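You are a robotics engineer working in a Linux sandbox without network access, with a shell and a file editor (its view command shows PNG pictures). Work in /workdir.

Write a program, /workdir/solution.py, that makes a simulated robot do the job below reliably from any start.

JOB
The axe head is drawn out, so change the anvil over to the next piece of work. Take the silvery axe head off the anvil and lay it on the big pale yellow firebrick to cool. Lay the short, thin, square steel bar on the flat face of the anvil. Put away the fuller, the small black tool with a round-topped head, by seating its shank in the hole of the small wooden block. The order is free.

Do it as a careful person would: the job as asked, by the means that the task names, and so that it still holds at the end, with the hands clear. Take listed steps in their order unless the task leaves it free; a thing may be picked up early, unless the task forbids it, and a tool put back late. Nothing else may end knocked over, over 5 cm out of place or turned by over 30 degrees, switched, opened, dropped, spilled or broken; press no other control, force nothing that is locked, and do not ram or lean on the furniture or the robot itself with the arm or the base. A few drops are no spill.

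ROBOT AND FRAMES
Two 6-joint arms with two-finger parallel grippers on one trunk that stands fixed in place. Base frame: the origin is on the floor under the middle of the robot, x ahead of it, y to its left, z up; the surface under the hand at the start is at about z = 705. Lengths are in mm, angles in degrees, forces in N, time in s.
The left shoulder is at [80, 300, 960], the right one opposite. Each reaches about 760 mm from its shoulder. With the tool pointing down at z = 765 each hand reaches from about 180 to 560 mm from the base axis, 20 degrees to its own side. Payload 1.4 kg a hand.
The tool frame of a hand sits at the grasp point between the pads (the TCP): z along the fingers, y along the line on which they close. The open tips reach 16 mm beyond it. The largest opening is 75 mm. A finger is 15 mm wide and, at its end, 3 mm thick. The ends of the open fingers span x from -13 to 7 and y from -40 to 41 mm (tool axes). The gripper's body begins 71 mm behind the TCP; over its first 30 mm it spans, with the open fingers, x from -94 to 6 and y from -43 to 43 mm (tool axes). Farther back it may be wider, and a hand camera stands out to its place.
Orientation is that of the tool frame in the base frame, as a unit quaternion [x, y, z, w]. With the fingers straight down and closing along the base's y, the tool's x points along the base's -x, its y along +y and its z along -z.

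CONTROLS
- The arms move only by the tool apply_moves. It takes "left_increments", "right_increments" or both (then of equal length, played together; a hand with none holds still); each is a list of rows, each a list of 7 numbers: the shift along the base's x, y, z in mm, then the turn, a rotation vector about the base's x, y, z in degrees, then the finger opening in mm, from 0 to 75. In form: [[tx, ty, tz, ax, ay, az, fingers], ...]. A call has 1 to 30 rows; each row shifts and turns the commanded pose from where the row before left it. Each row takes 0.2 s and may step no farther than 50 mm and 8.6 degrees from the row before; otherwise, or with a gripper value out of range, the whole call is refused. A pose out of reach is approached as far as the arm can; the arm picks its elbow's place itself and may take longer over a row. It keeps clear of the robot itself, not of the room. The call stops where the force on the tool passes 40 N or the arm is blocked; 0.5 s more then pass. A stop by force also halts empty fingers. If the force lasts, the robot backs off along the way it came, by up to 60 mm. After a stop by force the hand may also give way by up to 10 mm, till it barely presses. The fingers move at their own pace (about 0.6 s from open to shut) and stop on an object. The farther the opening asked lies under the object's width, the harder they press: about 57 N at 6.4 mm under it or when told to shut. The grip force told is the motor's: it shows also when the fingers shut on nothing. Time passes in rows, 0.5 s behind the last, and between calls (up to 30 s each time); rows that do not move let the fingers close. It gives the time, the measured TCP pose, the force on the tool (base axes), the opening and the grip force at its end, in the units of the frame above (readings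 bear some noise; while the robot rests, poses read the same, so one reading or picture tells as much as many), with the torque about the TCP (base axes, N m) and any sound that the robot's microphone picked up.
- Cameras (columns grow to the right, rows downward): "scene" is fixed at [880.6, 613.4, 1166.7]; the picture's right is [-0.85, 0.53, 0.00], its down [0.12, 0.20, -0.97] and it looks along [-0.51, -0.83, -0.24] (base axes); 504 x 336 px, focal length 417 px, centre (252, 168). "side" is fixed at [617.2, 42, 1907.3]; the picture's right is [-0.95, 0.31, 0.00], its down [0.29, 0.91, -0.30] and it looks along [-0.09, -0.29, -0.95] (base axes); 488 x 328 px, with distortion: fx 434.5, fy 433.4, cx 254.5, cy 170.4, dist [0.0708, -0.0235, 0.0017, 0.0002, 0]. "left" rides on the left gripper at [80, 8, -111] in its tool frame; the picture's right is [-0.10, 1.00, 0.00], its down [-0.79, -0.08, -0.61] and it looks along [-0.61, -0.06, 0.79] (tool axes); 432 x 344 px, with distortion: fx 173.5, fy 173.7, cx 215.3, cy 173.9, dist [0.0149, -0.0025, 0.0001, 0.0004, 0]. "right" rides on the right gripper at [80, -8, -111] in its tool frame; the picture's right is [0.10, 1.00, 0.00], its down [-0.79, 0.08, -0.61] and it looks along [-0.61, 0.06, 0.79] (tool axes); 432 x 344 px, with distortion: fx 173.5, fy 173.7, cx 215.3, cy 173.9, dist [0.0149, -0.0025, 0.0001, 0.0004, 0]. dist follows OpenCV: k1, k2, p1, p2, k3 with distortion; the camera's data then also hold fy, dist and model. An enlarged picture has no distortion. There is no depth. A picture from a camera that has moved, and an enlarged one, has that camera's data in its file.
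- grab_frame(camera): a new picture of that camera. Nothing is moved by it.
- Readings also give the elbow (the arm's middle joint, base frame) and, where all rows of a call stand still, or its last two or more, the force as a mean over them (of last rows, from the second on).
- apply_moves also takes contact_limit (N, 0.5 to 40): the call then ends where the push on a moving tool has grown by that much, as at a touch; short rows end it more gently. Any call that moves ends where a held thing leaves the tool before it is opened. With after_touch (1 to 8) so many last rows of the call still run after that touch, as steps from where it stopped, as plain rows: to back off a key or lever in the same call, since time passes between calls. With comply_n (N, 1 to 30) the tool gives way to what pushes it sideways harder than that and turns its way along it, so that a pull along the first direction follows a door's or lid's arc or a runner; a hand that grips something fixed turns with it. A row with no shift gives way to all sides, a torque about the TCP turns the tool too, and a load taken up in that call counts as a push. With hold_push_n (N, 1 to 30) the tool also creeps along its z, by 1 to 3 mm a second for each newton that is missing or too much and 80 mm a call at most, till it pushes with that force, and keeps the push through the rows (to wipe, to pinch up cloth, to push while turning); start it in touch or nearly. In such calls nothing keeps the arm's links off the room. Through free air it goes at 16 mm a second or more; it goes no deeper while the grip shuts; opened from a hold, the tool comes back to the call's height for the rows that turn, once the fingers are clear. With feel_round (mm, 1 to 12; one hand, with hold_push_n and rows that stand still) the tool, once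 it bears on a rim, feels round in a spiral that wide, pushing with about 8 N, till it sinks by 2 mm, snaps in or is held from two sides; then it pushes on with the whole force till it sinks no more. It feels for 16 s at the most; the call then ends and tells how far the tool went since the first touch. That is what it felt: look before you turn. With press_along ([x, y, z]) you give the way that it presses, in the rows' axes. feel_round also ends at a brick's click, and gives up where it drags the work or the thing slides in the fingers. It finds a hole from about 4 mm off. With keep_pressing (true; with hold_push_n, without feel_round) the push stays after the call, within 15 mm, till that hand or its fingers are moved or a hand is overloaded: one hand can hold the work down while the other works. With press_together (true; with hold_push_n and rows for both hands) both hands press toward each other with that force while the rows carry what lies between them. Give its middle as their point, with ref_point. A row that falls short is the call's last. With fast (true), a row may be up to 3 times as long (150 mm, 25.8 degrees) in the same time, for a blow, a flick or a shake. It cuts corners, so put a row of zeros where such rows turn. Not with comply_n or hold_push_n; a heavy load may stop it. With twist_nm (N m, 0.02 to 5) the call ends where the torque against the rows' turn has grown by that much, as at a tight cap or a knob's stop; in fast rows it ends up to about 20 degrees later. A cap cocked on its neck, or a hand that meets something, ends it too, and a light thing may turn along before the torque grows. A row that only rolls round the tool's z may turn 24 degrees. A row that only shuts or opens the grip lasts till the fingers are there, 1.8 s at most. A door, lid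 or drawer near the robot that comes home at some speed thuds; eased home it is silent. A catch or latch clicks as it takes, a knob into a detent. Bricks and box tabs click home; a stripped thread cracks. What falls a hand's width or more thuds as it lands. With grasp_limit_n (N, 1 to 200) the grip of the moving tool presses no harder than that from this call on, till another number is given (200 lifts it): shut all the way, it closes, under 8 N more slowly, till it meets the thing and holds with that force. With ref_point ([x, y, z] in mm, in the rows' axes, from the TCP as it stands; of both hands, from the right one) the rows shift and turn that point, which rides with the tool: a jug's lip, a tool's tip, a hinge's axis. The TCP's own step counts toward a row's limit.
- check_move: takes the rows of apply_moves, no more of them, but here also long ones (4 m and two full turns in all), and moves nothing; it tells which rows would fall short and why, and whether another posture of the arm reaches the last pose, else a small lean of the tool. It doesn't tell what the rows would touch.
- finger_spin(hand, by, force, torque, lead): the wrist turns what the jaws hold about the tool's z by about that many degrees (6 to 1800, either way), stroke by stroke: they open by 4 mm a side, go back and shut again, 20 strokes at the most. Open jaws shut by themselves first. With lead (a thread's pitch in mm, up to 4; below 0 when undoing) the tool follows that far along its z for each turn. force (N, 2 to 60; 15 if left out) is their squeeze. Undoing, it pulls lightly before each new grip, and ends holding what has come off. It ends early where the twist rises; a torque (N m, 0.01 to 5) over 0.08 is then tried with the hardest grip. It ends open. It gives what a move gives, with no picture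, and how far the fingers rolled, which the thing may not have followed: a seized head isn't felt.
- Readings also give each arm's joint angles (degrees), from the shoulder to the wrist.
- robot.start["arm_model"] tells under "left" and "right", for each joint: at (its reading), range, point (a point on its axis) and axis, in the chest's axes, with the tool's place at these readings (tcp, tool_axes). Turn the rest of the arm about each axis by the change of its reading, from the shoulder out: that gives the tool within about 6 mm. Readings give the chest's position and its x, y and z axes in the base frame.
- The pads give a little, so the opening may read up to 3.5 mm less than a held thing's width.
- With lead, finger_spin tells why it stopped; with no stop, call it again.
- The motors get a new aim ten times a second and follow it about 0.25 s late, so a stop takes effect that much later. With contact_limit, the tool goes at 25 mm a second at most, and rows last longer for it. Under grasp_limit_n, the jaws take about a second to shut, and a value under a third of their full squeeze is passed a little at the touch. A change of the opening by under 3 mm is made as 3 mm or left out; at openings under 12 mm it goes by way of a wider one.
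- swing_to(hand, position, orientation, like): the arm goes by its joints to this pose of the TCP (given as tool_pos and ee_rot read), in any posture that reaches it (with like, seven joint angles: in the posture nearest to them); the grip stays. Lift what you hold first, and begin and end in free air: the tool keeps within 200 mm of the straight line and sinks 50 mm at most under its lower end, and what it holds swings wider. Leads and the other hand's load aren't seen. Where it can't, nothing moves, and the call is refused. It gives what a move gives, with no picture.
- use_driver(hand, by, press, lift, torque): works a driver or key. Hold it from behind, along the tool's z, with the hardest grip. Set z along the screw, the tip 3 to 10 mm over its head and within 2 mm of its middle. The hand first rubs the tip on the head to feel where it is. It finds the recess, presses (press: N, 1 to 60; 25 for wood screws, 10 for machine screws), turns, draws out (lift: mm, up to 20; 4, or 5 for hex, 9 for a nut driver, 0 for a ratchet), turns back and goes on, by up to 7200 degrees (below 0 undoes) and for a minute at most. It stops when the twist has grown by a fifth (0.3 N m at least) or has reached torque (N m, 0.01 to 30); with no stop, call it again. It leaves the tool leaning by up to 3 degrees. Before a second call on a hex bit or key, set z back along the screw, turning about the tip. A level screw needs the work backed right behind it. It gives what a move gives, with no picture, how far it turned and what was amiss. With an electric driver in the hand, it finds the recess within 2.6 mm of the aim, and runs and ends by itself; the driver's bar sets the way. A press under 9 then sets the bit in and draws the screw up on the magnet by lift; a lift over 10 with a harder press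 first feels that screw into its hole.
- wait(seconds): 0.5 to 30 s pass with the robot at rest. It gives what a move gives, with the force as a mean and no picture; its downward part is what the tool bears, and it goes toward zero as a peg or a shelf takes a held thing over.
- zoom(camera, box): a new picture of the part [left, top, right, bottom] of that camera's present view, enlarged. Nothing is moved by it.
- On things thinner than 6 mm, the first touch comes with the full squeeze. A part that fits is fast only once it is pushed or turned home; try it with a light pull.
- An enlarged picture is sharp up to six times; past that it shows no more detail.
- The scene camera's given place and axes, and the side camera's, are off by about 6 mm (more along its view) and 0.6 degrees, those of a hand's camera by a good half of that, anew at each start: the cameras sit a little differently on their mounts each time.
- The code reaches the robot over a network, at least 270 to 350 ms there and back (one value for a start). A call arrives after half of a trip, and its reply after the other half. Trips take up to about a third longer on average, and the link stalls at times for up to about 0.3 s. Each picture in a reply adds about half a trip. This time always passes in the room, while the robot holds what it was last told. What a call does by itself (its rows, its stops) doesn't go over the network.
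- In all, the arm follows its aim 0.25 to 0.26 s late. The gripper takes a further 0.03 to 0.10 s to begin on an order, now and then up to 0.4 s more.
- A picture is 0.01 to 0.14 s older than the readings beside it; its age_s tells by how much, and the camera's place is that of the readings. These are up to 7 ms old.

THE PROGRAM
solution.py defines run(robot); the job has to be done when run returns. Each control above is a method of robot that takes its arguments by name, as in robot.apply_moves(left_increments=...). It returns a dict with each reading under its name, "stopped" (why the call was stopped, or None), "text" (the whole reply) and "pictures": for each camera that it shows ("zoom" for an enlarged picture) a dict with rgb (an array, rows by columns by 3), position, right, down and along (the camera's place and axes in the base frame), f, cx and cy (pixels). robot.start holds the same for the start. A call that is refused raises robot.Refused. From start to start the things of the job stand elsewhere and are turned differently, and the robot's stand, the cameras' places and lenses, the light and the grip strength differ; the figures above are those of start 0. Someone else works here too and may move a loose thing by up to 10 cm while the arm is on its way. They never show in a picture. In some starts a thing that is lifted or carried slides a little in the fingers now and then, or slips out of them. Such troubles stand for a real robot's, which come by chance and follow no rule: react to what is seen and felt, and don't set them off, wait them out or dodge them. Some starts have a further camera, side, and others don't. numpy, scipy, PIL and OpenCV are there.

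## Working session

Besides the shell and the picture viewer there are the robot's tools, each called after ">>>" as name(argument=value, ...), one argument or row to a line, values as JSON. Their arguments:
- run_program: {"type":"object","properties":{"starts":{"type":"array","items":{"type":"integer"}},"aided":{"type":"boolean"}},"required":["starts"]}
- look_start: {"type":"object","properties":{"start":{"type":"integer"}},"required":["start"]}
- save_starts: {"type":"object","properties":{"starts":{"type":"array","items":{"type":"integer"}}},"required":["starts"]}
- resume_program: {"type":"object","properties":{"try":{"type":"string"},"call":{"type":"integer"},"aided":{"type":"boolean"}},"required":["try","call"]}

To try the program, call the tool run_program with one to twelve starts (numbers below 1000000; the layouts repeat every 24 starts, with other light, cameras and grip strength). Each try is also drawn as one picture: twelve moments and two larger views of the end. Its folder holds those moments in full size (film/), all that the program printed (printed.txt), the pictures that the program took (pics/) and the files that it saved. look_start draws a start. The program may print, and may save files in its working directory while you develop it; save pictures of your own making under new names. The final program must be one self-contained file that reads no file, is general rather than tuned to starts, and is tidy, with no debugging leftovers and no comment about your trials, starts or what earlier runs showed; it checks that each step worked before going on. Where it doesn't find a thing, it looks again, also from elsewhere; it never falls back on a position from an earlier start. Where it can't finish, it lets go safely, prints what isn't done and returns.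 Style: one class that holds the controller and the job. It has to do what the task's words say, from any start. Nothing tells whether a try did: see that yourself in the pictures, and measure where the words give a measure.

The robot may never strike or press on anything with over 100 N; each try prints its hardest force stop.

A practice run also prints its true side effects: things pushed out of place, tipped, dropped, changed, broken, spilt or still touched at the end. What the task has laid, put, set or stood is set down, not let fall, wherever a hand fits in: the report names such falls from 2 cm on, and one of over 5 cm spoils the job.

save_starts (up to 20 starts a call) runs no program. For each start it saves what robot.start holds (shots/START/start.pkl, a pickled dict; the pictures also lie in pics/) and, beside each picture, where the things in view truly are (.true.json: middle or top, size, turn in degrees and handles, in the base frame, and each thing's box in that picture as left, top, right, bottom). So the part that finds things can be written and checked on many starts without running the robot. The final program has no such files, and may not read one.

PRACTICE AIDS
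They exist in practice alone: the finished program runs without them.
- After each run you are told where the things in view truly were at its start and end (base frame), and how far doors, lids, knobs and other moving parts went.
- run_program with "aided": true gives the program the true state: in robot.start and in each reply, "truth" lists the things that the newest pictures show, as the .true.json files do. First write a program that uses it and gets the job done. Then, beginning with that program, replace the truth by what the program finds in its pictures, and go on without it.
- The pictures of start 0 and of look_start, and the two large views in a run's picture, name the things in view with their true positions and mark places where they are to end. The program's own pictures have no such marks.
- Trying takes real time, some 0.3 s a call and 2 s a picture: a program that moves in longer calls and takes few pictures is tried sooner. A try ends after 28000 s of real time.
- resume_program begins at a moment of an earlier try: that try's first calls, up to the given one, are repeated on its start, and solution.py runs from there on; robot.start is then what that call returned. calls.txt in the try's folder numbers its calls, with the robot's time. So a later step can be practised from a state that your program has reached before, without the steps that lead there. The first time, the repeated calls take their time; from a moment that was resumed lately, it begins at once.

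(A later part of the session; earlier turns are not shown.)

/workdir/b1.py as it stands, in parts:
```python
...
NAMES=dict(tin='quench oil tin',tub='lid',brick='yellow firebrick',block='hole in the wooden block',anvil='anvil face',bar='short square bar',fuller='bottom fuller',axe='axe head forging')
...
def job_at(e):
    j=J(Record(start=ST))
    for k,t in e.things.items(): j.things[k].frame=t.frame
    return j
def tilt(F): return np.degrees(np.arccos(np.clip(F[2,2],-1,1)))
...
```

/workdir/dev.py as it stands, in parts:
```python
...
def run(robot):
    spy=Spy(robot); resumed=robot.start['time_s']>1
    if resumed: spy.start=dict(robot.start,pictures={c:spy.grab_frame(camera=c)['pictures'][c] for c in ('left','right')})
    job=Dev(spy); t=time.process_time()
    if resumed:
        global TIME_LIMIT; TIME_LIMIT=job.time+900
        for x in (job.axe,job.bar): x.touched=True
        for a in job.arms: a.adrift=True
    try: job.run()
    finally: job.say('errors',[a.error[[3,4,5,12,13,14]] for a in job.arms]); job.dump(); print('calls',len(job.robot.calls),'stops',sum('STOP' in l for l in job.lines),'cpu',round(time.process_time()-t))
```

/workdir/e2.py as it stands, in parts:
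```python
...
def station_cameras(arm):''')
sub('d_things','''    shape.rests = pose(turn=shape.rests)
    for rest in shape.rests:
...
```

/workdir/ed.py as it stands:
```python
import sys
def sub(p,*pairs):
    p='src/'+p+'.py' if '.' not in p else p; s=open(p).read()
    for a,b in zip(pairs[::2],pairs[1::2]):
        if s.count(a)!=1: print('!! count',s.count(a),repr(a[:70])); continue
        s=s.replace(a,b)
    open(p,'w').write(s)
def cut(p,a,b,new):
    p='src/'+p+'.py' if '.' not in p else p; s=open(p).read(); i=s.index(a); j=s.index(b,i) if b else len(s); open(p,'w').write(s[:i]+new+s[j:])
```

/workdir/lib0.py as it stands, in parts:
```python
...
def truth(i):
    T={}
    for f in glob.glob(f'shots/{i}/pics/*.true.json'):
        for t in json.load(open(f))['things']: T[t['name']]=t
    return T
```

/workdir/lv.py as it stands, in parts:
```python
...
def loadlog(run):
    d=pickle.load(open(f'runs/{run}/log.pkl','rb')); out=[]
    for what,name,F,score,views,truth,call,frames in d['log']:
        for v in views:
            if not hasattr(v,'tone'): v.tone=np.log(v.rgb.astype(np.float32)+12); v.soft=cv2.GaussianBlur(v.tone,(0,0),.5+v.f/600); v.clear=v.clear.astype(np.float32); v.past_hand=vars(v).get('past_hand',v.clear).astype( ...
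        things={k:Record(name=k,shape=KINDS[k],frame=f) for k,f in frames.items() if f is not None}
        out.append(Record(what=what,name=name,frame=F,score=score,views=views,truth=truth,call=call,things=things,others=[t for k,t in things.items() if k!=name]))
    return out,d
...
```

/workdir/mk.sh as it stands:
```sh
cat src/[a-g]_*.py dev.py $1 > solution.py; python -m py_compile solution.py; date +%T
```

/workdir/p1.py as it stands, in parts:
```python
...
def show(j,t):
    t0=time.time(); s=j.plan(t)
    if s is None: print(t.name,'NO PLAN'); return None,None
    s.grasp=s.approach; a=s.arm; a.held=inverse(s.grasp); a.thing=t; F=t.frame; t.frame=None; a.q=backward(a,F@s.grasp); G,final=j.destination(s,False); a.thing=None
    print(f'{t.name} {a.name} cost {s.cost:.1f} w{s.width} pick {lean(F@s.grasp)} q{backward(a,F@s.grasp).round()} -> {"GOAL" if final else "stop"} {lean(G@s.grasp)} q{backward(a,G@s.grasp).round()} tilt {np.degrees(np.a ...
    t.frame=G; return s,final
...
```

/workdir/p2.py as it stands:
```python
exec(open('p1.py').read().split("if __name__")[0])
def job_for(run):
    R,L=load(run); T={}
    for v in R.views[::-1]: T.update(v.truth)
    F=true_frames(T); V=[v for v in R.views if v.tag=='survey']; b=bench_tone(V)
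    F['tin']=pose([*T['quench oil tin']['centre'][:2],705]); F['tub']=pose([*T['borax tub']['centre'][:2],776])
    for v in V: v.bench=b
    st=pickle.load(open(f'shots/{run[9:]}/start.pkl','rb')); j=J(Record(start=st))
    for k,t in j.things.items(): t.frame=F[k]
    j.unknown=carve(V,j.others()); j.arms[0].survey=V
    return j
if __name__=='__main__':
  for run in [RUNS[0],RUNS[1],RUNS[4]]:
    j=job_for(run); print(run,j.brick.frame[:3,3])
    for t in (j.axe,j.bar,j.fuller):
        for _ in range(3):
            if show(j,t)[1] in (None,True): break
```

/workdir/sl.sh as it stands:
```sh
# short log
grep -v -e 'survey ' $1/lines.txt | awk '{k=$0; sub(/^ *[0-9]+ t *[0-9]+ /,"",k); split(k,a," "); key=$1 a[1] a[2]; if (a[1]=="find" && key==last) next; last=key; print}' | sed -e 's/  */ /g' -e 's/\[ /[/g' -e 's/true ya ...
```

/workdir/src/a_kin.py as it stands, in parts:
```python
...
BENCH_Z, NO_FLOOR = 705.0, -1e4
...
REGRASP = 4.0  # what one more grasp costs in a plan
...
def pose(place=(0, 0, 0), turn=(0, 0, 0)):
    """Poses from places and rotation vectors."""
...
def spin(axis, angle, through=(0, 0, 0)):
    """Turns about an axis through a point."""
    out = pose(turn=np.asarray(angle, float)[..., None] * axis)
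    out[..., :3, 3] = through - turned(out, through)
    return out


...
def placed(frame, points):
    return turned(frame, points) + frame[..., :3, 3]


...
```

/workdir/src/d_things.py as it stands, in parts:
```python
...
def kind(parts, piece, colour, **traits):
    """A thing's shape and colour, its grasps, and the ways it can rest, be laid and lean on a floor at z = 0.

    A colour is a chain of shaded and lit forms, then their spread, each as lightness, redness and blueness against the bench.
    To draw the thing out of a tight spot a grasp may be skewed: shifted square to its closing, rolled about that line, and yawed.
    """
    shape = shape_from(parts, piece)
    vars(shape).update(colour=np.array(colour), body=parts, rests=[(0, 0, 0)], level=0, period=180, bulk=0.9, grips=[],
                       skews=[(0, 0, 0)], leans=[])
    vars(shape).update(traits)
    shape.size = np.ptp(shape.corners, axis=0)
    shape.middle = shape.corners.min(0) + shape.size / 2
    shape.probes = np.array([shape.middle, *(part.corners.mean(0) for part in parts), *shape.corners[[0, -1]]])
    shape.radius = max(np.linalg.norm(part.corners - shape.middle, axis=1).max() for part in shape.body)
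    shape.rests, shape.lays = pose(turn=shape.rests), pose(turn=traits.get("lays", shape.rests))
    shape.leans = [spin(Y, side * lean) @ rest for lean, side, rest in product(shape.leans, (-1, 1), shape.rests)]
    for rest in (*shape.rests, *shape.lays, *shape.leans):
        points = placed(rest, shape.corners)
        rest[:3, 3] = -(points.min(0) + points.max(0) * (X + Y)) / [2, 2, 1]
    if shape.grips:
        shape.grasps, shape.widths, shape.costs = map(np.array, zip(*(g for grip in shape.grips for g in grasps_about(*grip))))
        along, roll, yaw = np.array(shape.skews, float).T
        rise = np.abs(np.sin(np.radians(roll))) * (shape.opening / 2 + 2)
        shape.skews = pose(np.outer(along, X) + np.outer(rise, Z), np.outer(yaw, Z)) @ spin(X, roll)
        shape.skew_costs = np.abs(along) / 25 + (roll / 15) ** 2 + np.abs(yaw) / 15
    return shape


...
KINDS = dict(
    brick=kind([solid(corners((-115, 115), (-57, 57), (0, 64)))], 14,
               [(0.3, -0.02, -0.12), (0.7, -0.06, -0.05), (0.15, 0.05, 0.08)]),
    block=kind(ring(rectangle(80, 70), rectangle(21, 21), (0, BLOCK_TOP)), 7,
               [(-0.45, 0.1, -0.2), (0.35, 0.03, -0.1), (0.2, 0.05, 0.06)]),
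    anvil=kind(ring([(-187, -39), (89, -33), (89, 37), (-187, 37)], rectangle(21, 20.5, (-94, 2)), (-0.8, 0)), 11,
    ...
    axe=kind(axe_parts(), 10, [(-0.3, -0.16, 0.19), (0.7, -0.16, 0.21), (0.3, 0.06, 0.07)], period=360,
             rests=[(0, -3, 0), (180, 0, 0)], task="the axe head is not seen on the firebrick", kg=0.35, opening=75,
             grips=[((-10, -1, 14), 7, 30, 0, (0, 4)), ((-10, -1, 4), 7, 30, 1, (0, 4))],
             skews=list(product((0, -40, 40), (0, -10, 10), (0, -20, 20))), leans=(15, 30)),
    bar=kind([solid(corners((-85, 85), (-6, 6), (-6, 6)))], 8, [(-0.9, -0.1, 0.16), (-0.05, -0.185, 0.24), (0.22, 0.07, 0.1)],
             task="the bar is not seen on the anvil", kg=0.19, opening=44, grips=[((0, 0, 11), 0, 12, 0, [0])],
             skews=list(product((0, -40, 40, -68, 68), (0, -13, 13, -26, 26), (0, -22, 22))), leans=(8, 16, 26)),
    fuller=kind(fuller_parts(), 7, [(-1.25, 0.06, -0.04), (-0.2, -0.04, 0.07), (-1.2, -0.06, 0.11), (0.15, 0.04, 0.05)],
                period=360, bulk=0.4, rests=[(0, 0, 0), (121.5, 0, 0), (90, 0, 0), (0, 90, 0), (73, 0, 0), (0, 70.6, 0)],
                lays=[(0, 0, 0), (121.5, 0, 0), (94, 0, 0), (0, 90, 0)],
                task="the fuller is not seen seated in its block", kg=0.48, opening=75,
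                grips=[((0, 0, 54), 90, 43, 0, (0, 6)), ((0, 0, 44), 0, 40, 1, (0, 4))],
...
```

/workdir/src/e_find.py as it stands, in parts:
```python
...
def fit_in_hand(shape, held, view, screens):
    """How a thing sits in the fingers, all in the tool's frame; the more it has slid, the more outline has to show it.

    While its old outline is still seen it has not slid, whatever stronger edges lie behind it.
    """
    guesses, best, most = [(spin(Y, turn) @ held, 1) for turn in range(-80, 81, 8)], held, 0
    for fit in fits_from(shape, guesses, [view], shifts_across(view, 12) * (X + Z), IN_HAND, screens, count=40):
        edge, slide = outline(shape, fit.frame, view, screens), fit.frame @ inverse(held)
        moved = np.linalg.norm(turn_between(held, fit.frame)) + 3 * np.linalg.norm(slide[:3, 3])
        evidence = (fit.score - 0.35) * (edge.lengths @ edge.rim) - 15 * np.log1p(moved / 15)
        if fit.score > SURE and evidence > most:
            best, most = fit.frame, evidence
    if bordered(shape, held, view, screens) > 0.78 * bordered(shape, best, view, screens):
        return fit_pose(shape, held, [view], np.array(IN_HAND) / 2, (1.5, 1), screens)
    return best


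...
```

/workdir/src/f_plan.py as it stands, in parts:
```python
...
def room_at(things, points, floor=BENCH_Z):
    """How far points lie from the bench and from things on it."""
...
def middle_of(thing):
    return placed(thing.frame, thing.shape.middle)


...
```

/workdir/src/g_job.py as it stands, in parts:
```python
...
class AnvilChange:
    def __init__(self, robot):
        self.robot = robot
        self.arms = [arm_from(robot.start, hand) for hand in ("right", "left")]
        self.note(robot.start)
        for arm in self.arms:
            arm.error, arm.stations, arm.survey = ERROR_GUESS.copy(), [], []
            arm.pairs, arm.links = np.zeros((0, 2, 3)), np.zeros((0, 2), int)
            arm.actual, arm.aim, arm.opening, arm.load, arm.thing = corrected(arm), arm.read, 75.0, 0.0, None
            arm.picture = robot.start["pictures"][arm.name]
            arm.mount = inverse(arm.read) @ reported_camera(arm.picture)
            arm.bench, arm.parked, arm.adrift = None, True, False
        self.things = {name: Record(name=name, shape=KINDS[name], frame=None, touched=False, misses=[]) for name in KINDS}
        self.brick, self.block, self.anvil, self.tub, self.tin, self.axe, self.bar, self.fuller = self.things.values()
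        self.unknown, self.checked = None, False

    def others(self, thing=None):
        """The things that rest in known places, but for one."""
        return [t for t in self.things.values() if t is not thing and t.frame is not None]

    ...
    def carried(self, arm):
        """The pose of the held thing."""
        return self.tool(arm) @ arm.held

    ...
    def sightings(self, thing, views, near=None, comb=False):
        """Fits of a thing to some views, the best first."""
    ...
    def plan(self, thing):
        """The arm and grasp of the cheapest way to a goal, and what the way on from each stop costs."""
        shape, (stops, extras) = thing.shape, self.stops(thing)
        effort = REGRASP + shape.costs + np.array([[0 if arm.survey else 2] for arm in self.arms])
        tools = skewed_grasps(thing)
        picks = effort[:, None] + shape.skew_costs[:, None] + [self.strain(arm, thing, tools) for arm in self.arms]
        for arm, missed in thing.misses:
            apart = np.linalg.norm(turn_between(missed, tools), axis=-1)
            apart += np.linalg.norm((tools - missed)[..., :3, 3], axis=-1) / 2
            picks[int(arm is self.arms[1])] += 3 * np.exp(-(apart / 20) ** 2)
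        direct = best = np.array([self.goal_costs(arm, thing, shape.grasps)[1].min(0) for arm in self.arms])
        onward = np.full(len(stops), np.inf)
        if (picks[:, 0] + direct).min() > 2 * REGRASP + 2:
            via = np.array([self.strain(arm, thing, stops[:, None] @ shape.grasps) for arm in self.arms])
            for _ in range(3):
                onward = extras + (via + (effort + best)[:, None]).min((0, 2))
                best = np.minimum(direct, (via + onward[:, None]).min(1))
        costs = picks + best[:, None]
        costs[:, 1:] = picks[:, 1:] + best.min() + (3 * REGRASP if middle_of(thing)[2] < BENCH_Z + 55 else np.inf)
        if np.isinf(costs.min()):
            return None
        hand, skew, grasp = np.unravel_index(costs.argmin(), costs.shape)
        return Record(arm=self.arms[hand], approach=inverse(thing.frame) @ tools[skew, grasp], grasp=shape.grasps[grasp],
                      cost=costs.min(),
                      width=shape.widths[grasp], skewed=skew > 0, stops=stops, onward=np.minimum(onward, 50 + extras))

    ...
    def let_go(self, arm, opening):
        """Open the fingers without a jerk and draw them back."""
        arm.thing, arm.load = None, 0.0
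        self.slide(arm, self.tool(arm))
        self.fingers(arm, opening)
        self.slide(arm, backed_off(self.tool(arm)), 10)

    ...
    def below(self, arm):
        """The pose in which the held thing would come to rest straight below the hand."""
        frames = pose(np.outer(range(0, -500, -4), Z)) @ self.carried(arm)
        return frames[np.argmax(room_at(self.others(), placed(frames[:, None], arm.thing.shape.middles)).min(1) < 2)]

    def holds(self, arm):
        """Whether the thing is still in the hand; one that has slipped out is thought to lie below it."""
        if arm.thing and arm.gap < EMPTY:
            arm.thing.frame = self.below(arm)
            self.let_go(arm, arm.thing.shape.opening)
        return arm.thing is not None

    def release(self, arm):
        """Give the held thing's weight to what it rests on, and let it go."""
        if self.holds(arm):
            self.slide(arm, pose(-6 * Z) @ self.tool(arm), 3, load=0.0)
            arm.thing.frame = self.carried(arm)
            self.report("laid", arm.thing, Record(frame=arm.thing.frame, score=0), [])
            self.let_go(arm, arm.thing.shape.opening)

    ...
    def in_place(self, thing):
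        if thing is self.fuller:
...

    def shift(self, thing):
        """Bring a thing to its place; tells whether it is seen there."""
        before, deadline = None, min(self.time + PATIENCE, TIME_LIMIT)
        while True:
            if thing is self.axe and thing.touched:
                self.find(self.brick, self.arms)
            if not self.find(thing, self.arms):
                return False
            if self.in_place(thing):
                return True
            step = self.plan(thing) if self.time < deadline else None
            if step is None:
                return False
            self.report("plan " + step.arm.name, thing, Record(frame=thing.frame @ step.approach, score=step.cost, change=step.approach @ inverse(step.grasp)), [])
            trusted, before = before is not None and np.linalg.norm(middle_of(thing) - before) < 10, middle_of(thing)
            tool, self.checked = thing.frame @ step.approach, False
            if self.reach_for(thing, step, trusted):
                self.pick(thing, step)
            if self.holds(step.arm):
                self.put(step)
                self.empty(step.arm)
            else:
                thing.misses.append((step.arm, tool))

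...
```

```bash
cd /workdir && grep -n "def fit_in_hand" src/*.py && python - <<'E'
from ed import *
sub('e_find','''    guesses, best, most = [(spin(Y, turn) @ held, 1) for turn in range(-80, 81, 8)], held, 0
''','''    guesses, best, most = [(spin(Y, turn) @ held, 1) for turn in range(-80, 81, 8)], held, shape.doubt
''')
sub('d_things','''skews=[(0, 0, 0)], leans=[])''','''skews=[(0, 0, 0)], leans=[], doubt=0)''',
'''(0, -20, 20))), leans=(15, 30)),''','''(0, -20, 20))), leans=(15, 30), doubt=20),''',
'''rests=[(0, 0, 0), (121.5, 0, 0), (90, 0, 0), (0, 90, 0), (73, 0, 0), (0, 70.6, 0)],''',
'''
                rests=[(0, 0, 0), (121.5, 0, 0), (90, 0, 0), (0, 90, 0), (73, 0, 0), (0, 70.6, 0), (180, 0, 0)],''',
'''bulk=0.4, 
''','''bulk=0.4,
''',
'''    To draw the thing out of a tight spot a grasp may be skewed: shifted square to its closing, rolled about that line, and yawed.
''','''    To draw the thing out of a tight spot a grasp may be skewed: shifted square to its closing, rolled about that line, and yawed.
    Doubt is the evidence that it takes to believe that the thing has slid in the fingers; it is high for one that is seen edge on.
''',
'the axe head is not seen on the firebrick','the axe head is not laid on the firebrick',
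'the bar is not seen on the anvil','the bar is not laid on the anvil',
'the fuller is not seen seated in its block','the fuller is not seated in its block')
sub('g_job',
'''        self.things = {name: Record(name=name, shape=KINDS[name], frame=None, touched=False, misses=[]) for name in KINDS}''',
'''        self.things = {name: Record(name=name, shape=shape, frame=None, touched=False, fallen=False, misses=[])
                       for name, shape in KINDS.items()}''',
'''            arm.thing.frame = self.below(arm)
            self.let_go(arm, arm.thing.shape.opening)
''','''            arm.thing.frame, arm.thing.fallen = self.below(arm), True
            self.let_go(arm, arm.thing.shape.opening)
''',
'''            arm.thing.frame = self.carried(arm)
''','''            arm.thing.frame, arm.thing.fallen = self.carried(arm), False
''',
'''        """Bring a thing to its place; tells whether it is seen there."""''',
'''        """Bring a thing to its place; tells whether it is seen there.  One that has fallen there is set down afresh."""''',
'''            if self.in_place(thing):
''','''            if self.in_place(thing) and not thing.fallen:
''')
E
cat > q6.py <<'E'
exec(open('b1.py').read().split("\nif __name__")[0])
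np.set_printoptions(precision=1,suppress=True,linewidth=200)
log,d=loadlog('033_start75'); seen=set()
for e in log:
    if e.what=='find' and e.name=='fuller' and e.call in(130,134,138,182,208,216) and e.call not in seen:
        seen.add(e.call); j=job_at(e); t=j.fuller; t.touched=True; t.frame=None; c=np.array(e.truth[NAMES['fuller']]['centre'])
        for f in j.sightings(t,e.views,c+[10,-10,0])[:2]: print(e.call,round(f.score,2),f.middle-c,round(tilt(f.frame)),np.degrees(np.arctan2(f.frame[1,0],f.frame[0,0])).round())
E
python q6.py; sed -n 1,400p src/d_things.py | tail -32
```

```text
src/e_find.py:110:def fit_in_hand(shape, held, view, screens):
130 0.89 [-2.8 -0.3 -8.2] 180 -4.0
130 0.24 [ -67.2 -103.3  -16.1] 73 -61.0
134 0.88 [-2.3 -0.  -8.7] 180 -4.0
134 0.29 [  66.2 -151.6  -13.9] 90 75.0
138 0.86 [-2.2  0.1 -8.9] 180 -4.0
138 0.33 [ -19.1 -169.   191.8] 122 47.0
182 0.86 [-2.3  0.  -8.7] 180 -4.0
182 0.25 [ -94.7 -195.9  190.5] 90 40.0
208 0.88 [-4.8 -0.5 -6.2] 180 -3.0
208 0.3 [  70.5 -148.   -15.6] 90 -16.0
216 0.74 [  2.7   2.2 -13.2] 180 175.0
216 0.29 [  64.5 -153.6  -13.5] 90 -137.0
        shape.skews = pose(np.outer(along, X) + np.outer(rise, Z), np.outer(yaw, Z)) @ spin(X, roll)
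        shape.skew_costs = np.abs(along) / 25 + (roll / 15) ** 2 + np.abs(yaw) / 15
    return shape


BARE_WOOD = np.array([(-0.2, 0, 0), (0.1, 0, 0), (0.15, 0.045, 0.055)])
KINDS = dict(
    brick=kind([solid(corners((-115, 115), (-57, 57), (0, 64)))], 14,
               [(0.3, -0.02, -0.12), (0.7, -0.06, -0.05), (0.15, 0.05, 0.08)]),
    block=kind(ring(rectangle(80, 70), rectangle(21, 21), (0, BLOCK_TOP)), 7,
               [(-0.45, 0.1, -0.2), (0.35, 0.03, -0.1), (0.2, 0.05, 0.06)]),
    anvil=kind(ring([(-187, -39), (89, -33), (89, 37), (-187, 37)], rectangle(21, 20.5, (-94, 2)), (-0.8, 0)), 11,
               [(0.35, -0.13, 0.2), (0.6, -0.14, 0.2), (0.2, 0.06, 0.07)], level=ANVIL_TOP, period=360, body=anvil_body()),
    tub=kind([drum(48, (0, 10))], 16, [(0.1, -0.52, 0.36), (0.4, -0.5, 0.35), (0.2, 0.1, 0.1)],
             level=71, period=12, body=[drum(48, (-71, 10))]),
    tin=kind([drum(75, (0, 190)), drum(80, (190, 196))], 24, [(-0.8, -0.19, -0.04), (0.05, -0.22, 0.03), (0.2, 0.04, 0.06)],
             period=12, body=[drum(80, (0, 196)), drum(25, (196, 222))]),
    axe=kind(axe_parts(), 10, [(-0.3, -0.16, 0.19), (0.7, -0.16, 0.21), (0.3, 0.06, 0.07)], period=360,
             rests=[(0, -3, 0), (180, 0, 0)], task="the axe head is not laid on the firebrick", kg=0.35, opening=75,
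             grips=[((-10, -1, 14), 7, 30, 0, (0, 4)), ((-10, -1, 4), 7, 30, 1, (0, 4))],
             skews=list(product((0, -40, 40), (0, -10, 10), (0, -20, 20))), leans=(15, 30), doubt=20),
    bar=kind([solid(corners((-85, 85), (-6, 6), (-6, 6)))], 8, [(-0.9, -0.1, 0.16), (-0.05, -0.185, 0.24), (0.22, 0.07, 0.1)],
             task="the bar is not laid on the anvil", kg=0.19, opening=44, grips=[((0, 0, 11), 0, 12, 0, [0])],
             skews=list(product((0, -40, 40, -68, 68), (0, -13, 13, -26, 26), (0, -22, 22))), leans=(8, 16, 26)),
    fuller=kind(fuller_parts(), 7, [(-1.25, 0.06, -0.04), (-0.2, -0.04, 0.07), (-1.2, -0.06, 0.11), (0.15, 0.04, 0.05)],
                period=360, bulk=0.4,
                rests=[(0, 0, 0), (121.5, 0, 0), (90, 0, 0), (0, 90, 0), (73, 0, 0), (0, 70.6, 0), (180, 0, 0)],
                lays=[(0, 0, 0), (121.5, 0, 0), (94, 0, 0), (0, 90, 0)],
                task="the fuller is not seated in its block", kg=0.48, opening=75,
                grips=[((0, 0, 54), 90, 43, 0, (0, 6)), ((0, 0, 44), 0, 40, 1, (0, 4))],
                skews=list(product([0], (0, -14, 14), (0, -18, 18, -36, 36, -54, 54)))))
SHAPES = KINDS
```

```bash
cd /workdir && cat > p12.py <<'E'
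# upside-down fuller: whole chains of plans
exec(open('p2.py').read().split("\nif __name__")[0])
np.set_printoptions(precision=0,suppress=True,linewidth=200)
run=RUNS[int(sys.argv[1])]
for p,yaw in (((685,35),-4),((685,35),50),((540,80),20),((430,-60),70),((600,-20),100)):
    j=job_for(run); j.arms[1].survey=[]; j.axe.frame=j.brick.frame@pose(64*Z); j.bar.frame=j.anvil.frame@pose(6*Z,90*Z); t=j.fuller
    t.frame=pose([*p,705],yaw*Z)@t.shape.rests[6]; print(run,j.brick.frame[:3,3],p,yaw,'room',room_at(j.others(t),placed(t.frame,t.shape.corners),NO_FLOOR).min())
    for _ in range(4):
        s,final=show(j,t)
        if s is not None and s.skewed: print('   skewed'); break
        if final in (None,True): break
E
python p12.py 0
```

```text
009_start1 [ 495. -141.  705.] (685, 35) -4 room 114.47040938072692
fuller left cost 20.6 w40 pick [685.  33. 742.] lean 51 head -15 q[23. 79. 44.  6. 96. 23.] -> stop [402.  -4. 727.] lean 40 head -106 q[ 24.  60.  95.  19.  50. 100.] tilt 90 10.7s
   skewed
009_start1 [ 495. -141.  705.] (685, 35) 50 room 163.30100461213905
fuller left cost 20.0 w43 pick [688.  38. 732.] lean 51 head -29 q[ 23.  81.  43.   5.  86. -22.] -> stop [408.   1. 725.] lean 36 head 45 q[ 57.  71.  66.  51. 125. -74.] tilt 94 10.6s
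   skewed
009_start1 [ 495. -141.  705.] (540, 80) 20 room 58.495454027872555
fuller right cost 18.4 w40 pick [541.  78. 742.] lean 47 head 6 q[ 45.  70.  59.  11. 117.   9.] -> stop [539.  77. 739.] lean 46 head 6 q[ 45.  70.  59.  12. 117.   9.] tilt 179 10.8s
   skewed
009_start1 [ 495. -141.  705.] (430, -60) 70 room 18.94061803272976
fuller right cost 17.9 w43 pick [428. -64. 732.] lean 42 head -36 q[ 43.  52.  93.  26. 131.  55.] -> stop [344. -70. 725.] lean 21 head -88 q[ 48.  63.  76.  56. 104. -21.] tilt 122 12.0s
   skewed
009_start1 [ 495. -141.  705.] (600, -20) 100 room 15.976482993562229
fuller left cost 21.6 w40 pick [601. -17. 744.] lean 47 head -66 q[ 26.  70.  58.  13.  62. -50.] -> stop [599. -16. 742.] lean 46 head -67 q[ 26.  70.  58.  14.  62. -50.] tilt 179 11.2s
   skewed
```

```bash
cd /workdir && python - <<'E'
from ed import *
sub('g_job','''        costs[:, 1:] = picks[:, 1:] + best.min() + (3 * REGRASP if middle_of(thing)[2] < BENCH_Z + 55 else np.inf)
''','''        from_above = (tools[0, :, 2, 2] < -0.5) & (np.abs(tools[0, :, 2, 1]) < 0.5) & (middle_of(thing)[2] < BENCH_Z + 55)
        costs[:, 1:] = picks[:, 1:] + 3 * REGRASP + best[:, from_above].min(initial=np.inf)
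''')
E
python p12.py 0
```

```text
009_start1 [ 495. -141.  705.] (685, 35) -4 room 114.47040938072692
fuller left cost 22.6 w40 pick [682.  35. 734.] lean 55 head -4 q[ 27.  80.  46.   1. 108.  13.] -> stop [397.  -9. 730.] lean 35 head -120 q[26. 64. 79. 39. 55. 85.] tilt 90 10.5s
fuller right cost 13.0 w40 pick [396. -11. 727.] lean 50 head 60 q[ 35.  44. 128. -39.  71. -16.] -> stop [344. -60. 749.] lean 40 head -60 q[ 59.  63.  81.  58. 124. -54.] tilt 0 11.2s
fuller right cost 4.3 w43 pick [344. -60. 759.] lean 20 head 30 q[ 41.  32. 119.  10.  94.  10.] -> GOAL [ 460. -389.  767.] lean 20 head 45 q[-14.  39. 102.  28.  73. -58.] tilt 0 2.4s
009_start1 [ 495. -141.  705.] (685, 35) 50 room 163.30100461213905
fuller left cost 22.2 w43 pick [681.  38. 726.] lean 50 head -40 q[ 20.  85.  35.  12.  75. -13.] -> stop [392. -17. 729.] lean 36 head -120 q[27. 64. 80. 38. 54. 86.] tilt 94 11.3s
fuller right cost 12.5 w43 pick [391. -20. 725.] lean 49 head 60 q[ 35.  43. 130. -39.  71. -17.] -> stop [400.  -4. 759.] lean 45 head -30 q[ 60.  59.  89.  32. 135. -90.] tilt 0 11.0s
fuller right cost 4.7 w43 pick [400.  -4. 759.] lean 15 head -30 q[ 41.  51.  82.  42. 104.  70.] -> GOAL [ 460. -389.  767.] lean 15 head 45 q[-13.  41.  98.  32.  77. -57.] tilt 0 2.2s
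009_start1 [ 495. -141.  705.] (540, 80) 20 room 58.495454027872555
fuller left cost 21.1 w43 pick [539.  83. 727.] lean 35 head -70 q[ 19.  59.  79.  19.  64. -45.] -> stop [392. -17. 725.] lean 24 head -120 q[30. 60. 82. 38. 66. 90.] tilt 122 11.1s
fuller right cost 13.6 w43 pick [391. -19. 719.] lean 47 head 60 q[ 35.  44. 127. -35.  72. -18.] -> stop [384.   5. 725.] lean 19 head -30 q[ 45.  53.  87.  35. 108.  74.] tilt 94 12.4s
fuller right cost 8.5 w43 pick [384.   5. 725.] lean 34 head -30 q[ 60.  60.  89.  31. 124. -90.] -> GOAL [ 460. -389.  767.] lean 60 head -45 q[ -0.  36. 139. -46. 127.  26.] tilt 0 1.9s
009_start1 [ 495. -141.  705.] (430, -60) 70 room 18.94061803272976
fuller right cost 19.1 w43 pick [426. -59. 726.] lean 45 head -20 q[ 44.  46. 110.  -0. 129.  55.] -> stop [336. -74. 725.] lean 14 head -120 q[ 43.  59.  81.  53.  94. -16.] tilt 122 13.6s
fuller right cost 13.6 w43 pick [335. -75. 719.] lean 47 head 60 q[ 33.  38. 147. -48.  70. -20.] -> stop [384.   5. 725.] lean 19 head -30 q[ 45.  53.  87.  35. 108.  74.] tilt 94 11.9s
fuller right cost 8.5 w43 pick [384.   5. 725.] lean 34 head -30 q[ 60.  60.  89.  31. 124. -90.] -> GOAL [ 460. -389.  767.] lean 60 head -45 q[ -0.  36. 139. -46. 127.  26.] tilt 0 1.7s
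009_start1 [ 495. -141.  705.] (600, -20) 100 room 15.976482993562229
fuller left cost 23.2 w40 pick [599. -17. 734.] lean 55 head -80 q[ 22.  79.  45.  19.  46. -43.] -> stop [397.  -9. 730.] lean 35 head -120 q[26. 64. 79. 39. 55. 85.] tilt 90 11.4s
fuller right cost 13.0 w40 pick [396. -11. 727.] lean 50 head 60 q[ 35.  44. 128. -39.  71. -16.] -> stop [344. -60. 749.] lean 40 head -60 q[ 59.  63.  81.  58. 124. -54.] tilt 0 11.2s
fuller right cost 4.3 w43 pick [344. -60. 759.] lean 20 head 30 q[ 41.  32. 119.  10.  94.  10.] -> GOAL [ 460. -389.  767.] lean 20 head 45 q[-14.  39. 102.  28.  73. -58.] tilt 0 2.3s
```

```bash
cd /workdir; for s in 67 69; do echo == $s; sh sl.sh runs/033_start$s 170 | grep -v -e 'miss False' -e ' goal ' -e lag -e arrive | tail -n +9 | head -62; done; echo == 74; sh sl.sh runs/033_start74 170 | grep -v -e 'miss False' -e ' goal ' -e lag -e arrive | tail -16
```

```text
== 67
 43 t 150 laid axe [481.3 -226.6 778.9] y 45 t 5 s 0.00 gaps [30.9, 75.0]
 52 t 174 find brick [492.9 -212. 732.4] y 45 t 0 s 1.23 err [-2.1 -0. -4.6] T -135 t 0
 56 t 181 find axe [475. -231.1 776.4] y 45 t 5 s 0.55 err [-3. -1.1 -4.6] T -135 t 4
 60 t 200 find bar [576.3 -523.5 708.7] y 136 t 0 s 0.59 err [-3.7 -0.5 -2.3] T -45 t 0
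 60 t 200 plan right bar [576.3 -523.5 722. ] y 136 t 150 s 10.98 ch [0. 0. -0.] [0. 0. -0.]
 64 t 218 rec bar [577.9 -524.9 709.3] y 135 t 0 s 0.43 err [-2.1 -1.9 -1.7] T -45 t 0
 68 t 232 rec bar [578. -524.9 709.5] y 135 t 0 s 0.07 err [29. 55.1 -1.5] T -46 t 0
 75 t 248 find bar [544.3 -579.8 711.4] y 133 t 3 s 0.68 err [-4.7 0.2 0.4] T -46 t 0
 75 t 248 plan right bar [545.9 -578.6 728.8] y 140 t 145 s 19.75 ch [0.1 -0.2 5.3] [13. -0. -0.2]
 78 t 264 rec bar [540.8 -578.7 700.8] y 133 t 3 s 0.39 err [-8.2 1.3 -10.2] T -46 t 0
 82 t 278 rec bar [543.5 -579. 708.8] y 133 t 3 s 0.30 err [-5.5 1. -2.2] T -46 t 0
 84 t 285 grasp bar [546.9 -581.5 706.9] y 133 t 3 s 0.00 gaps [23.5, 75.0]
 draw [20. 40. 0.] 6.374925240641542
 94 t 313 find bar [561.2 -539.1 708.2] y 134 t 0 s 0.60 err [-2.8 -1.1 -2.8] T -46 t 0
 94 t 313 plan right bar [561.2 -539.1 722. ] y 134 t 160 s 10.62 ch [-0. -0. 0.] [0. -0. -0.]
 99 t 341 rec bar [558.2 -535.6 701.5] y 133 t 0 s 0.44 err [-5.8 2.4 -9.5] T -46 t 0
103 t 354 rec bar [557.4 -533.5 698.1] y 133 t 0 s 0.36 err [-6.6 4.5 -12.9] T -46 t 0
105 t 361 grasp bar [562.1 -537.8 709.4] y 133 t 1 s 0.00 gaps [24.1, 75.0]
109 t 369 held bar [553.4 -533.3 725.1] y 133 t 1 s 0.00 err [-4.6 1.7 -6.9] T -46 t 1 ch [-0.2 0.4 -0.6] [0.1 -0.1 0.2]
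 side step [15. -15. 0.]
115 t 400 held bar [358.8 48.5 813.5] y -150 t 1 s 0.00 err [1.8 0.5 -1.5] T 31 t 1 ch [-8.2 -0.9 -2.6] [-1.1 1. -0.1]
121 t 426 laid bar [355.5 50. 710. ] y -150 t 2 s 0.00 gaps [11.5, 75.0]
128 t 443 find bar [353.4 49.9 707.3] y -149 t 2 s 0.62 err [-1.6 2.9 -3.7] T 30 t 0
128 t 443 plan right bar [353.2 49.7 724.2] y -150 t 134 s 4.76 ch [-0. -0. 0.] [0. 0. 0.]
131 t 462 rec bar [354. 48.5 708.4] y -150 t 2 s 0.46 err [-1. 1.5 -2.6] T 30 t 0
135 t 477 rec bar [355.5 48.4 713.1] y -150 t 2 s 0.48 err [0.5 1.4 2.1] T 30 t 0
137 t 484 grasp bar [357.4 53. 709.1] y -150 t 3 s 0.00 gaps [24.6, 75.0]
141 t 493 held bar [356.6 53.2 743.4] y -149 t 2 s 0.00 err [1.6 3.2 2.4] T 31 t 0 ch [-1.4 -0.4 2.1] [-0.4 1.2 0.2]
145 t 510 held bar [675.5 -400.7 1019.8] y 180 t 6 s 0.00 err [2.5 -1.7 -1.2] T 0 t 5 ch [0.3 0. 0. ] [0.1 0.1 0.2]
150 t 534 laid bar [678.3 -405.3 927. ] y -180 t 5 s 0.00 gaps [11.3, 75.0]
157 t 550 find bar [678.8 -407.5 921.2] y 1 t 0 s 0.81 err [2.8 -1.5 -4.8] T 1 t 0
161 t 563 find fuller [536.9 14.1 736.2] y 0 t 0 s 0.85 err [-0.1 0.1 -3.8] T -90 t 0
161 t 563 plan right fuller [536.9 34.4 730. ] y -90 t 145 s 6.39 ch [0. 0. -0.] [0. -0. -0.]
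165 t 589 rec fuller [536.6 14.5 739.7] y -0 t 0 s 0.92 err [-0.4 0.5 -0.3] T -90 t 0
170 t 602 rec fuller [537.2 15.1 739.3] y -0 t 0 s 0.70 err [0.2 1.1 -0.7] T -90 t 0
170 t 602 grasp fuller [536.2 12.9 739.9] y -0 t 0 s 0.00 gaps [75.0, 75.0]
174 t 610 held fuller [532.5 11.7 760.2] y -1 t 2 s 0.00 err [0.5 0.7 0.2] T -90 t 2 ch [0.2 -0. -0.8] [-0.2 -0.7 0.2]
179 t 634 rec block [457.7 -462.6 724.1] y -135 t 0 s 0.89
180 t 634 held fuller [455.5 -459.6 842.4] y -135 t 1 s 0.00 err [-0.5 -2.6 -1.6] T 136 t 2 ch [0.8 -0.9 0.4] [-0.6 -0.1 -0.1]
183 t 642 held fuller [453.3 -460.1 793.7] y -135 t 1 s 0.00 err [-0.7 -2.1 -1.3] T 136 t 1 ch [-0.3 0.2 0.1] [0.1 0.6 -0.1]
183 t 642 rec block [458.8 -461.9 724.5] y -135 t 0 s 0.82
 end [-6.2 -0.2 11.8]
185 t 649 held fuller [454.6 -460. 789. ] y -135 t 0 s 0.00 err [-1.4 -1. -1. ] T 135 t 1 ch [-0. 0.1 -0.6] [0.1 -0.1 -0.1]
185 t 649 rec block [458.7 -461.9 724.4] y -135 t 0 s 0.75
 end [-4.4 0.1 7.2]
 depth [-2.5 -1. -16.1]
 seated [1.3 -0.6 -33.4]
190 t 673 laid fuller [459.7 -463. 747.6] y -134 t 0 s 0.00 gaps [43.9, 75.0]
197 t 692 find fuller [459.2 -460.8 745.4] y -134 t 0 s 0.58 err [-1.8 -0.8 -3.6] T 136 t 0
201 t 708 find brick [493.3 -212.6 733. ] y 45 t 0 s 1.28 err [-1.7 -0.6 -4. ] T -135 t 0
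205 t 716 find axe [475.1 -231.2 777.1] y 45 t 5 s 0.58 err [-2.9 -1.2 -3.9] T -135 t 4
209 t 737 find bar [679.7 -407.6 920.2] y 1 t 0 s 0.86 err [3.7 -1.6 -5.8] T 1 t 0
213 t 749 find fuller [459.4 -460.9 744.8] y -134 t 0 s 0.56 err [-1.6 -0.9 -4.2] T 136 t 0
errors [array([-0.6, 0.7, 0.3, -0.9, -0.8, -2.3]), array([0., 0., 0., 0., 0., 0.])]
== 69
 40 t 151 laid axe [497.8 -146.4 789.5] y 44 t 6 s 0.00 gaps [30.0, 75.0]
 48 t 172 find brick [494.8 -140.5 736.3] y 45 t 0 s 1.14 err [-0.2 0.5 -0.7] T -135 t 0
 52 t 180 find axe [491.8 -150.2 781.1] y 45 t 6 s 0.57 err [-1.2 -0.2 0.1] T -135 t 4
 56 t 201 find bar [578.5 -453.5 708.7] y 135 t 0 s 0.71 err [-1.5 -0.5 -2.3] T -45 t 0
 56 t 201 plan right bar [578.5 -453.5 722. ] y 135 t 150 s 8.40 ch [0. -0. -0.] [-0. -0. 0.]
 60 t 219 rec bar [579.4 -456.6 709.8] y 134 t 0 s 0.46 err [-0.6 -3.6 -1.2] T -45 t 0
 63 t 231 rec bar [580.1 -455.9 709.7] y 134 t 0 s 0.50 err [0.1 -2.9 -1.3] T -45 t 0
 65 t 239 grasp bar [586.4 -459.6 711.7] y 134 t 2 s 0.00 gaps [23.7, 75.0]
 69 t 246 held bar [580.7 -452.6 736.1] y 134 t 2 s 0.00 err [-1.3 -2.6 1.1] T -45 t 0 ch [1.7 1.1 -0.4] [-1.4 1.5 1. ]
 72 t 256 held bar [683.8 -336.5 1022. ] y 169 t 20 s 0.00 err [2.8 0.5 -0. ] T -11 t 20 ch [0.2 0.2 -0.2] [-0.4 -0.7 -0.1]
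 79 t 289 laid bar [682.1 -333. 933.7] y 180 t 16 s 0.00 gaps [11.1, 75.0]
 86 t 305 find bar [686.6 -334. 923.5] y 1 t 0 s 0.80 err [4.6 -3. -2.5] T 2 t 0
 90 t 318 find fuller [539.5 87.7 740. ] y -0 t 0 s 0.75 err [2.5 2.7 0. ] T -90 t 0
 90 t 318 plan right fuller [562.3 87.6 721.9] y 180 t 140 s 7.75 ch [-0. -0. -0.] [-0. 0. 0.]
 93 t 337 rec fuller [540.1 85.1 734.1] y -1 t 0 s 0.08 err [79.1 2.1 7.1] T -82 t 90
 97 t 345 find fuller [463.9 85.7 727.5] y 112 t 90 s 0.66 err [2.9 2.7 0.5] T -82 t 90
 97 t 345 plan right fuller [484.5 88.1 694.3] y -173 t 160 s 15.61 ch [-0. 0. 0.] [-0. -0. 0.]
100 t 367 rec fuller [466.3 84.7 729.3] y 122 t 90 s 1.14 err [5.3 1.7 2.3] T -82 t 90
103 t 378 rec fuller [467.1 85.5 729.4] y 132 t 90 s 1.01 err [6.1 2.5 2.4] T -82 t 90
103 t 378 grasp fuller [466.2 86.1 729.9] y 145 t 90 s 0.00 gaps [75.0, 75.0]
107 t 387 held fuller [467.8 84.6 754.9] y -162 t 91 s 0.00 err [6.8 1.6 3.9] T -82 t 91 ch [-1.6 1.1 -3. ] [-0.2 -0.2 0.1]
110 t 399 held fuller [345.2 -57.9 811.9] y -73 t 92 s 0.00 err [2.2 1.1 3.9] T 30 t 92 ch [1. -0.9 2. ] [0.2 1.2 0.3]
116 t 425 laid fuller [345.9 -57.4 729.5] y 86 t 90 s 0.00 gaps [39.7, 75.0]
123 t 442 find fuller [344.4 -57.3 729.2] y 87 t 90 s 0.86 err [-0.6 2.7 2.2] T 30 t 90
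123 t 442 plan right fuller [350.2 -67.1 705.1] y -60 t 140 s 9.29 ch [0. -0. -0.] [-0. 0. 0.]
126 t 470 rec fuller [345.6 -59.7 728.6] y 87 t 90 s 0.57 err [0.6 0.3 1.6] T 30 t 90
129 t 481 rec fuller [346.5 -60. 728.4] y 87 t 90 s 0.58 err [1.5 -0. 1.4] T 30 t 90
129 t 481 grasp fuller [345.7 -57.7 731.3] y 77 t 89 s 0.00 gaps [74.5, 75.0]
133 t 490 held fuller [345.9 -59.4 758.8] y -26 t 91 s 0.00 err [1.9 1.6 2.8] T 30 t 90 ch [-0.9 0.1 0.2] [-0. 1.1 0.1]
137 t 507 rec block [458.9 -392.2 726.1] y -135 t 0 s 0.80
138 t 507 held fuller [462.6 -387.6 848.8] y -45 t 1 s 0.00 err [-1.4 -0.6 -0.2] T -134 t 3 ch [-1.4 1. 1.5] [0.2 1. -0.7]
141 t 516 held fuller [456.6 -389.5 796.5] y -46 t 1 s 0.00 err [-0.4 -0.5 -0.5] T -135 t 3 ch [-0.6 0.4 0.9] [0.3 0.9 0.1]
141 t 516 rec block [459.9 -391.5 726.9] y -135 t 0 s 0.81
 end [-4.2 1.8 12.2]
143 t 523 held fuller [456.6 -391.4 789.8] y -45 t 0 s 0.00 err [-0.4 -1.4 -0.2] T -135 t 4 ch [-0.2 -0.1 0.9] [-0.4 0.4 -0.1]
143 t 523 rec block [460.1 -391.4 727.5] y -136 t 0 s 0.81
 end [-3.5 -0.7 4.9]
 depth [5.5 -3.1 -1.7]
148 t 544 held fuller [463.1 -397.2 790.4] y -46 t 2 s 0.00 err [0.1 -2.2 -0.6] T -136 t 7 ch [-0.3 -0.2 0.6] [-0.1 0.7 0.1]
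148 t 544 rec block [459.6 -392.1 728.1] y -135 t 0 s 0.82
 end [5.4 -4.8 4.9]
154 t 569 held fuller [453.1 -390.8 791.8] y -45 t 1 s 0.00 err [0.1 -1.8 -0.2] T -135 t 5 ch [-0.3 0.3 -0.5] [-0.1 -1.3 -0.2]
154 t 569 rec block [459.6 -391.6 727.4] y -135 t 0 s 0.82
 end [-5.9 -1.2 7.1]
159 t 589 held fuller [452.9 -390.5 790.5] y -46 t 0 s 0.00 err [-0.1 -1.5 -0.5] T -136 t 4 ch [0.2 -0.2 0.1] [-0. -0.4 0.1]
159 t 589 rec block [459.6 -391.4 727.4] y -136 t 0 s 0.78
 end [-6.6 -0.7 5.7]
 depth [-0.9 0.3 -13. ]
 seated [1.2 -0.5 -31. ]
165 t 619 laid fuller [461.2 -393.5 753.3] y -45 t 1 s 0.00 gaps [39.7, 75.0]
174 t 643 find fuller [461.4 -389.5 743.9] y -46 t 0 s 0.64 err [1.4 0.5 -5.1] T -135 t 0
178 t 663 find brick [495.1 -140.9 736.5] y 45 t 0 s 1.33 err [0.1 0.1 -0.5] T -135 t 0
182 t 671 find axe [492.4 -150.2 780.2] y 45 t 6 s 0.58 err [-0.6 -0.2 -0.8] T -135 t 4
186 t 694 find bar [686.1 -334. 924. ] y 1 t 0 s 0.84 err [4.1 -3. -2. ] T 2 t 0
190 t 706 find fuller [459. -389.1 748.6] y -46 t 0 s 0.57 err [-1. 0.9 -0.4] T -135 t 0
errors [array([3.9, 1.3, -2.9, -1.2, 0.7, -0.8]), array([0., 0., 0., 0., 0., 0.])]
== 74
199 t 636 held fuller [460.9 -461.2 833.5] y 46 t 12 s 0.00 err [-0.1 -1.2 -0.5] T 136 t 12 ch [8. 0. 6.3] [0.3 -11.6 -0.6]
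202 t 646 held fuller [455.8 -461.5 796. ] y 46 t 0 s 0.00 err [0.8 -0.5 0. ] T 135 t 1 ch [0.6 -0. 0.2] [-0. 0.2 -0.1]
202 t 646 rec block [460.1 -460.9 725. ] y -134 t 0 s 0.81
 end [-3.7 -2.2 13.6]
204 t 652 held fuller [456.2 -459.4 788. ] y 46 t 0 s 0.00 err [1.2 -0.4 0. ] T 135 t 1 ch [-0.4 -0.2 -0.1] [-0.1 0.1 -0.1]
204 t 652 rec block [460.3 -461. 725.3] y -134 t 0 s 0.85
 end [-4.5 -0. 5.3]
 depth [-1.3 0.2 -14.6]
 seated [0.7 0.2 -33.2]
208 t 674 laid fuller [460.6 -461.2 748.4] y 46 t 0 s 0.00 gaps [43.8, 74.9]
215 t 690 find fuller [460.3 -459.4 747.7] y 46 t 0 s 0.64 err [-0.7 0.6 -1.3] T 136 t 0
219 t 707 find brick [491.7 -211. 733.5] y 46 t 0 s 1.31 err [-3.3 1. -3.5] T -135 t 0
223 t 714 find axe [526.1 -185.1 780.2] y 3 t 180 s 0.54 err [-7.9 -0.1 1.2] T -178 t 172
227 t 738 find bar [682.9 -402. 921.1] y 171 t 0 s 0.82 err [3.9 2. -4.9] T -10 t 0
231 t 750 find fuller [460.6 -459.6 747.2] y 46 t 0 s 0.62 err [-0.4 0.4 -1.8] T 136 t 0
errors [array([0.7, -2.1, -1. , 2. , 0.1, 3.4]), array([0., 0., 0., 0., 0., 0.])]
```

```bash
cd /workdir && python - <<'E'
from ed import *
sub('dev.py','''TIME_LIMIT=job.time+900
''','''TIME_LIMIT=job.time+1200
        for x in (job.axe,job.bar,job.fuller): x.fallen=job.time>700; x.touched=True
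''')
E
sh mk.sh; sed -n 118,128p runs/033_start75/calls.txt; tail -3 runs/033_start74/calls.txt
```

```text
14:56:46
118 426.3 s apply_moves
119 429.1 s apply_moves
120 431.0 s wait
121 432.5 s apply_moves
122 434.7 s apply_moves
123 439.4 s apply_moves
124 440.9 s apply_moves
125 445.6 s apply_moves
126 450.5 s apply_moves
127 454.1 s apply_moves
128 454.5 s zoom
230 750.3 s apply_moves
231 750.6 s zoom
232 762.6 s apply_moves
```

>>> resume_program(
  try="runs/033_start75",
  call=127,
  aided=true,
)

```text
start 75: the program ran to its end; ended at 1078 s after 177 calls; force stops 0; side effects: none; picture: runs/034_start75/film.png
truly, at the start (base frame, mm): axe head forging middle [712.0, -335.0, 926.0], turned -169.0 degrees; yellow firebrick middle [495.0, -141.0, 737.0], turned -135.0 degrees; short square bar middle [580.0, -453.0, 711.0], turned -45.0 degrees; anvil face top [682.0, -331.0, 920.0], turned -79.0 degrees; bottom fuller middle [537.0, 85.0, 740.0], turned -90.0 degrees; hole in the wooden block top [460.0, -389.0, 714.0], turned -135.0 degrees; lid middle [385.0, -470.0, 781.0], turned -135.0 degrees; borax tub middle [385.0, -470.0, 744.0], turned -135.0 degrees; cross-pein hammer middle [665.0, 396.0, 721.0], turned -135.0 degrees; oil tin lid middle [477.0, -598.0, 910.0], turned -135.0 degrees; quench oil tin middle [477.0, -598.0, 800.0], turned -135.0 degrees; ball-pein hammer middle [154.0, -115.0, 717.0], turned -135.0 degrees; forge door middle [166.0, -661.0, 887.0], turned to 0.0 degrees (shut 0.0, open 100.0)
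truly, at the end (base frame, mm): axe head forging middle [497.0, -143.0, 781.0], turned -133.0 degrees; yellow firebrick middle [495.0, -141.0, 737.0], turned -135.0 degrees; short square bar middle [675.0, -335.0, 926.0], turned 1.0 degrees; anvil face top [682.0, -331.0, 920.0], turned -79.0 degrees; bottom fuller middle [461.0, -389.0, 749.0], turned 45.0 degrees; hole in the wooden block top [460.0, -389.0, 714.0], turned -135.0 degrees; lid middle [385.0, -470.0, 781.0], turned -135.0 degrees; oil tin lid middle [477.0, -598.0, 910.0], turned -135.0 degrees; borax tub middle [385.0, -470.0, 744.0], turned -135.0 degrees; quench oil tin middle [477.0, -598.0, 800.0], turned -135.0 degrees; forge door middle [166.0, -661.0, 887.0], turned to 0.0 degrees (shut 0.0, open 100.0); cross-pein hammer middle [665.0, 396.0, 721.0], turned -135.0 degrees
truly, parts that move: forge door turns from 0 (shut) to 100 (open) degrees: 0 at the start, 0 to 0 on the way, 0 at the end; calliper leg turns from 0 (shut) to 60 (open) degrees: 0 at the start, 0 to 0 on the way, 0 at the end; vice jaw slides from 0 (shut) to 80 (open) mm: 0 at the start, 0 to 0 on the way, 0 at the end
calls 177 stops 0 cpu 190
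```

>>> resume_program(
  try="runs/033_start74",
  call=232,
  aided=true,
)

```text
start 74: the program ran to its end; ended at 946 s after 81 calls; force stops 0; side effects: axe head was dropped, not set down; picture: runs/035_start74/film.png
truly, at the start (base frame, mm): axe head forging middle [712.0, -406.0, 926.0], turned -169.0 degrees; yellow firebrick middle [495.0, -212.0, 737.0], turned -135.0 degrees; short square bar middle [580.0, -523.0, 711.0], turned -45.0 degrees; anvil face top [682.0, -401.0, 920.0], turned -79.0 degrees; bottom fuller middle [537.0, 14.0, 740.0], turned -90.0 degrees; hole in the wooden block top [460.0, -460.0, 714.0], turned -135.0 degrees; cross-pein hammer middle [665.0, 326.0, 721.0], turned -135.0 degrees; lid middle [385.0, -541.0, 781.0], turned -135.0 degrees; borax tub middle [385.0, -541.0, 744.0], turned -135.0 degrees; ball-pein hammer middle [154.0, -186.0, 717.0], turned -135.0 degrees; oil tin lid middle [477.0, -668.0, 910.0], turned -135.0 degrees; quench oil tin middle [477.0, -668.0, 800.0], turned -135.0 degrees
truly, at the end (base frame, mm): axe head forging middle [534.0, -185.0, 779.0], turned -178.0 degrees; yellow firebrick middle [495.0, -212.0, 737.0], turned -135.0 degrees; short square bar middle [679.0, -404.0, 926.0], turned -10.0 degrees; anvil face top [682.0, -401.0, 920.0], turned -79.0 degrees; bottom fuller middle [461.0, -460.0, 749.0], turned 136.0 degrees; hole in the wooden block top [460.0, -460.0, 714.0], turned -135.0 degrees; lid middle [386.0, -543.0, 781.0], turned -138.0 degrees; oil tin lid middle [477.0, -668.0, 910.0], turned -135.0 degrees; borax tub middle [386.0, -543.0, 744.0], turned -138.0 degrees; cross-pein hammer middle [665.0, 326.0, 721.0], turned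 -135.0 degrees; quench oil tin middle [477.0, -668.0, 800.0], turned -135.0 degrees; forge door middle [166.0, -732.0, 887.0], turned to 0.0 degrees (shut 0.0, open 100.0); ball-pein hammer middle [154.0, -186.0, 717.0], turned -135.0 degrees
truly, parts that move: forge door turns from 0 (shut) to 100 (open) degrees: 0 at the start, 0 to 0 on the way, 0 at the end; calliper leg turns from 0 (shut) to 60 (open) degrees: 0 at the start, 0 to 0 on the way, 0 at the end; vice screw bar turns from 0 (shut) to 200 (open) degrees: 0 at the start, 0 to 0 on the way, 0 at the end; vice jaw slides from 0 (shut) to 80 (open) mm: 0 at the start, 0 to 0 on the way, 0 at the end
Not done: the axe head is not laid on the firebrick.
Not done: the bar is not laid on the anvil.
Not done: the fuller is not seated in its block.
calls 81 stops 0 cpu 12
```

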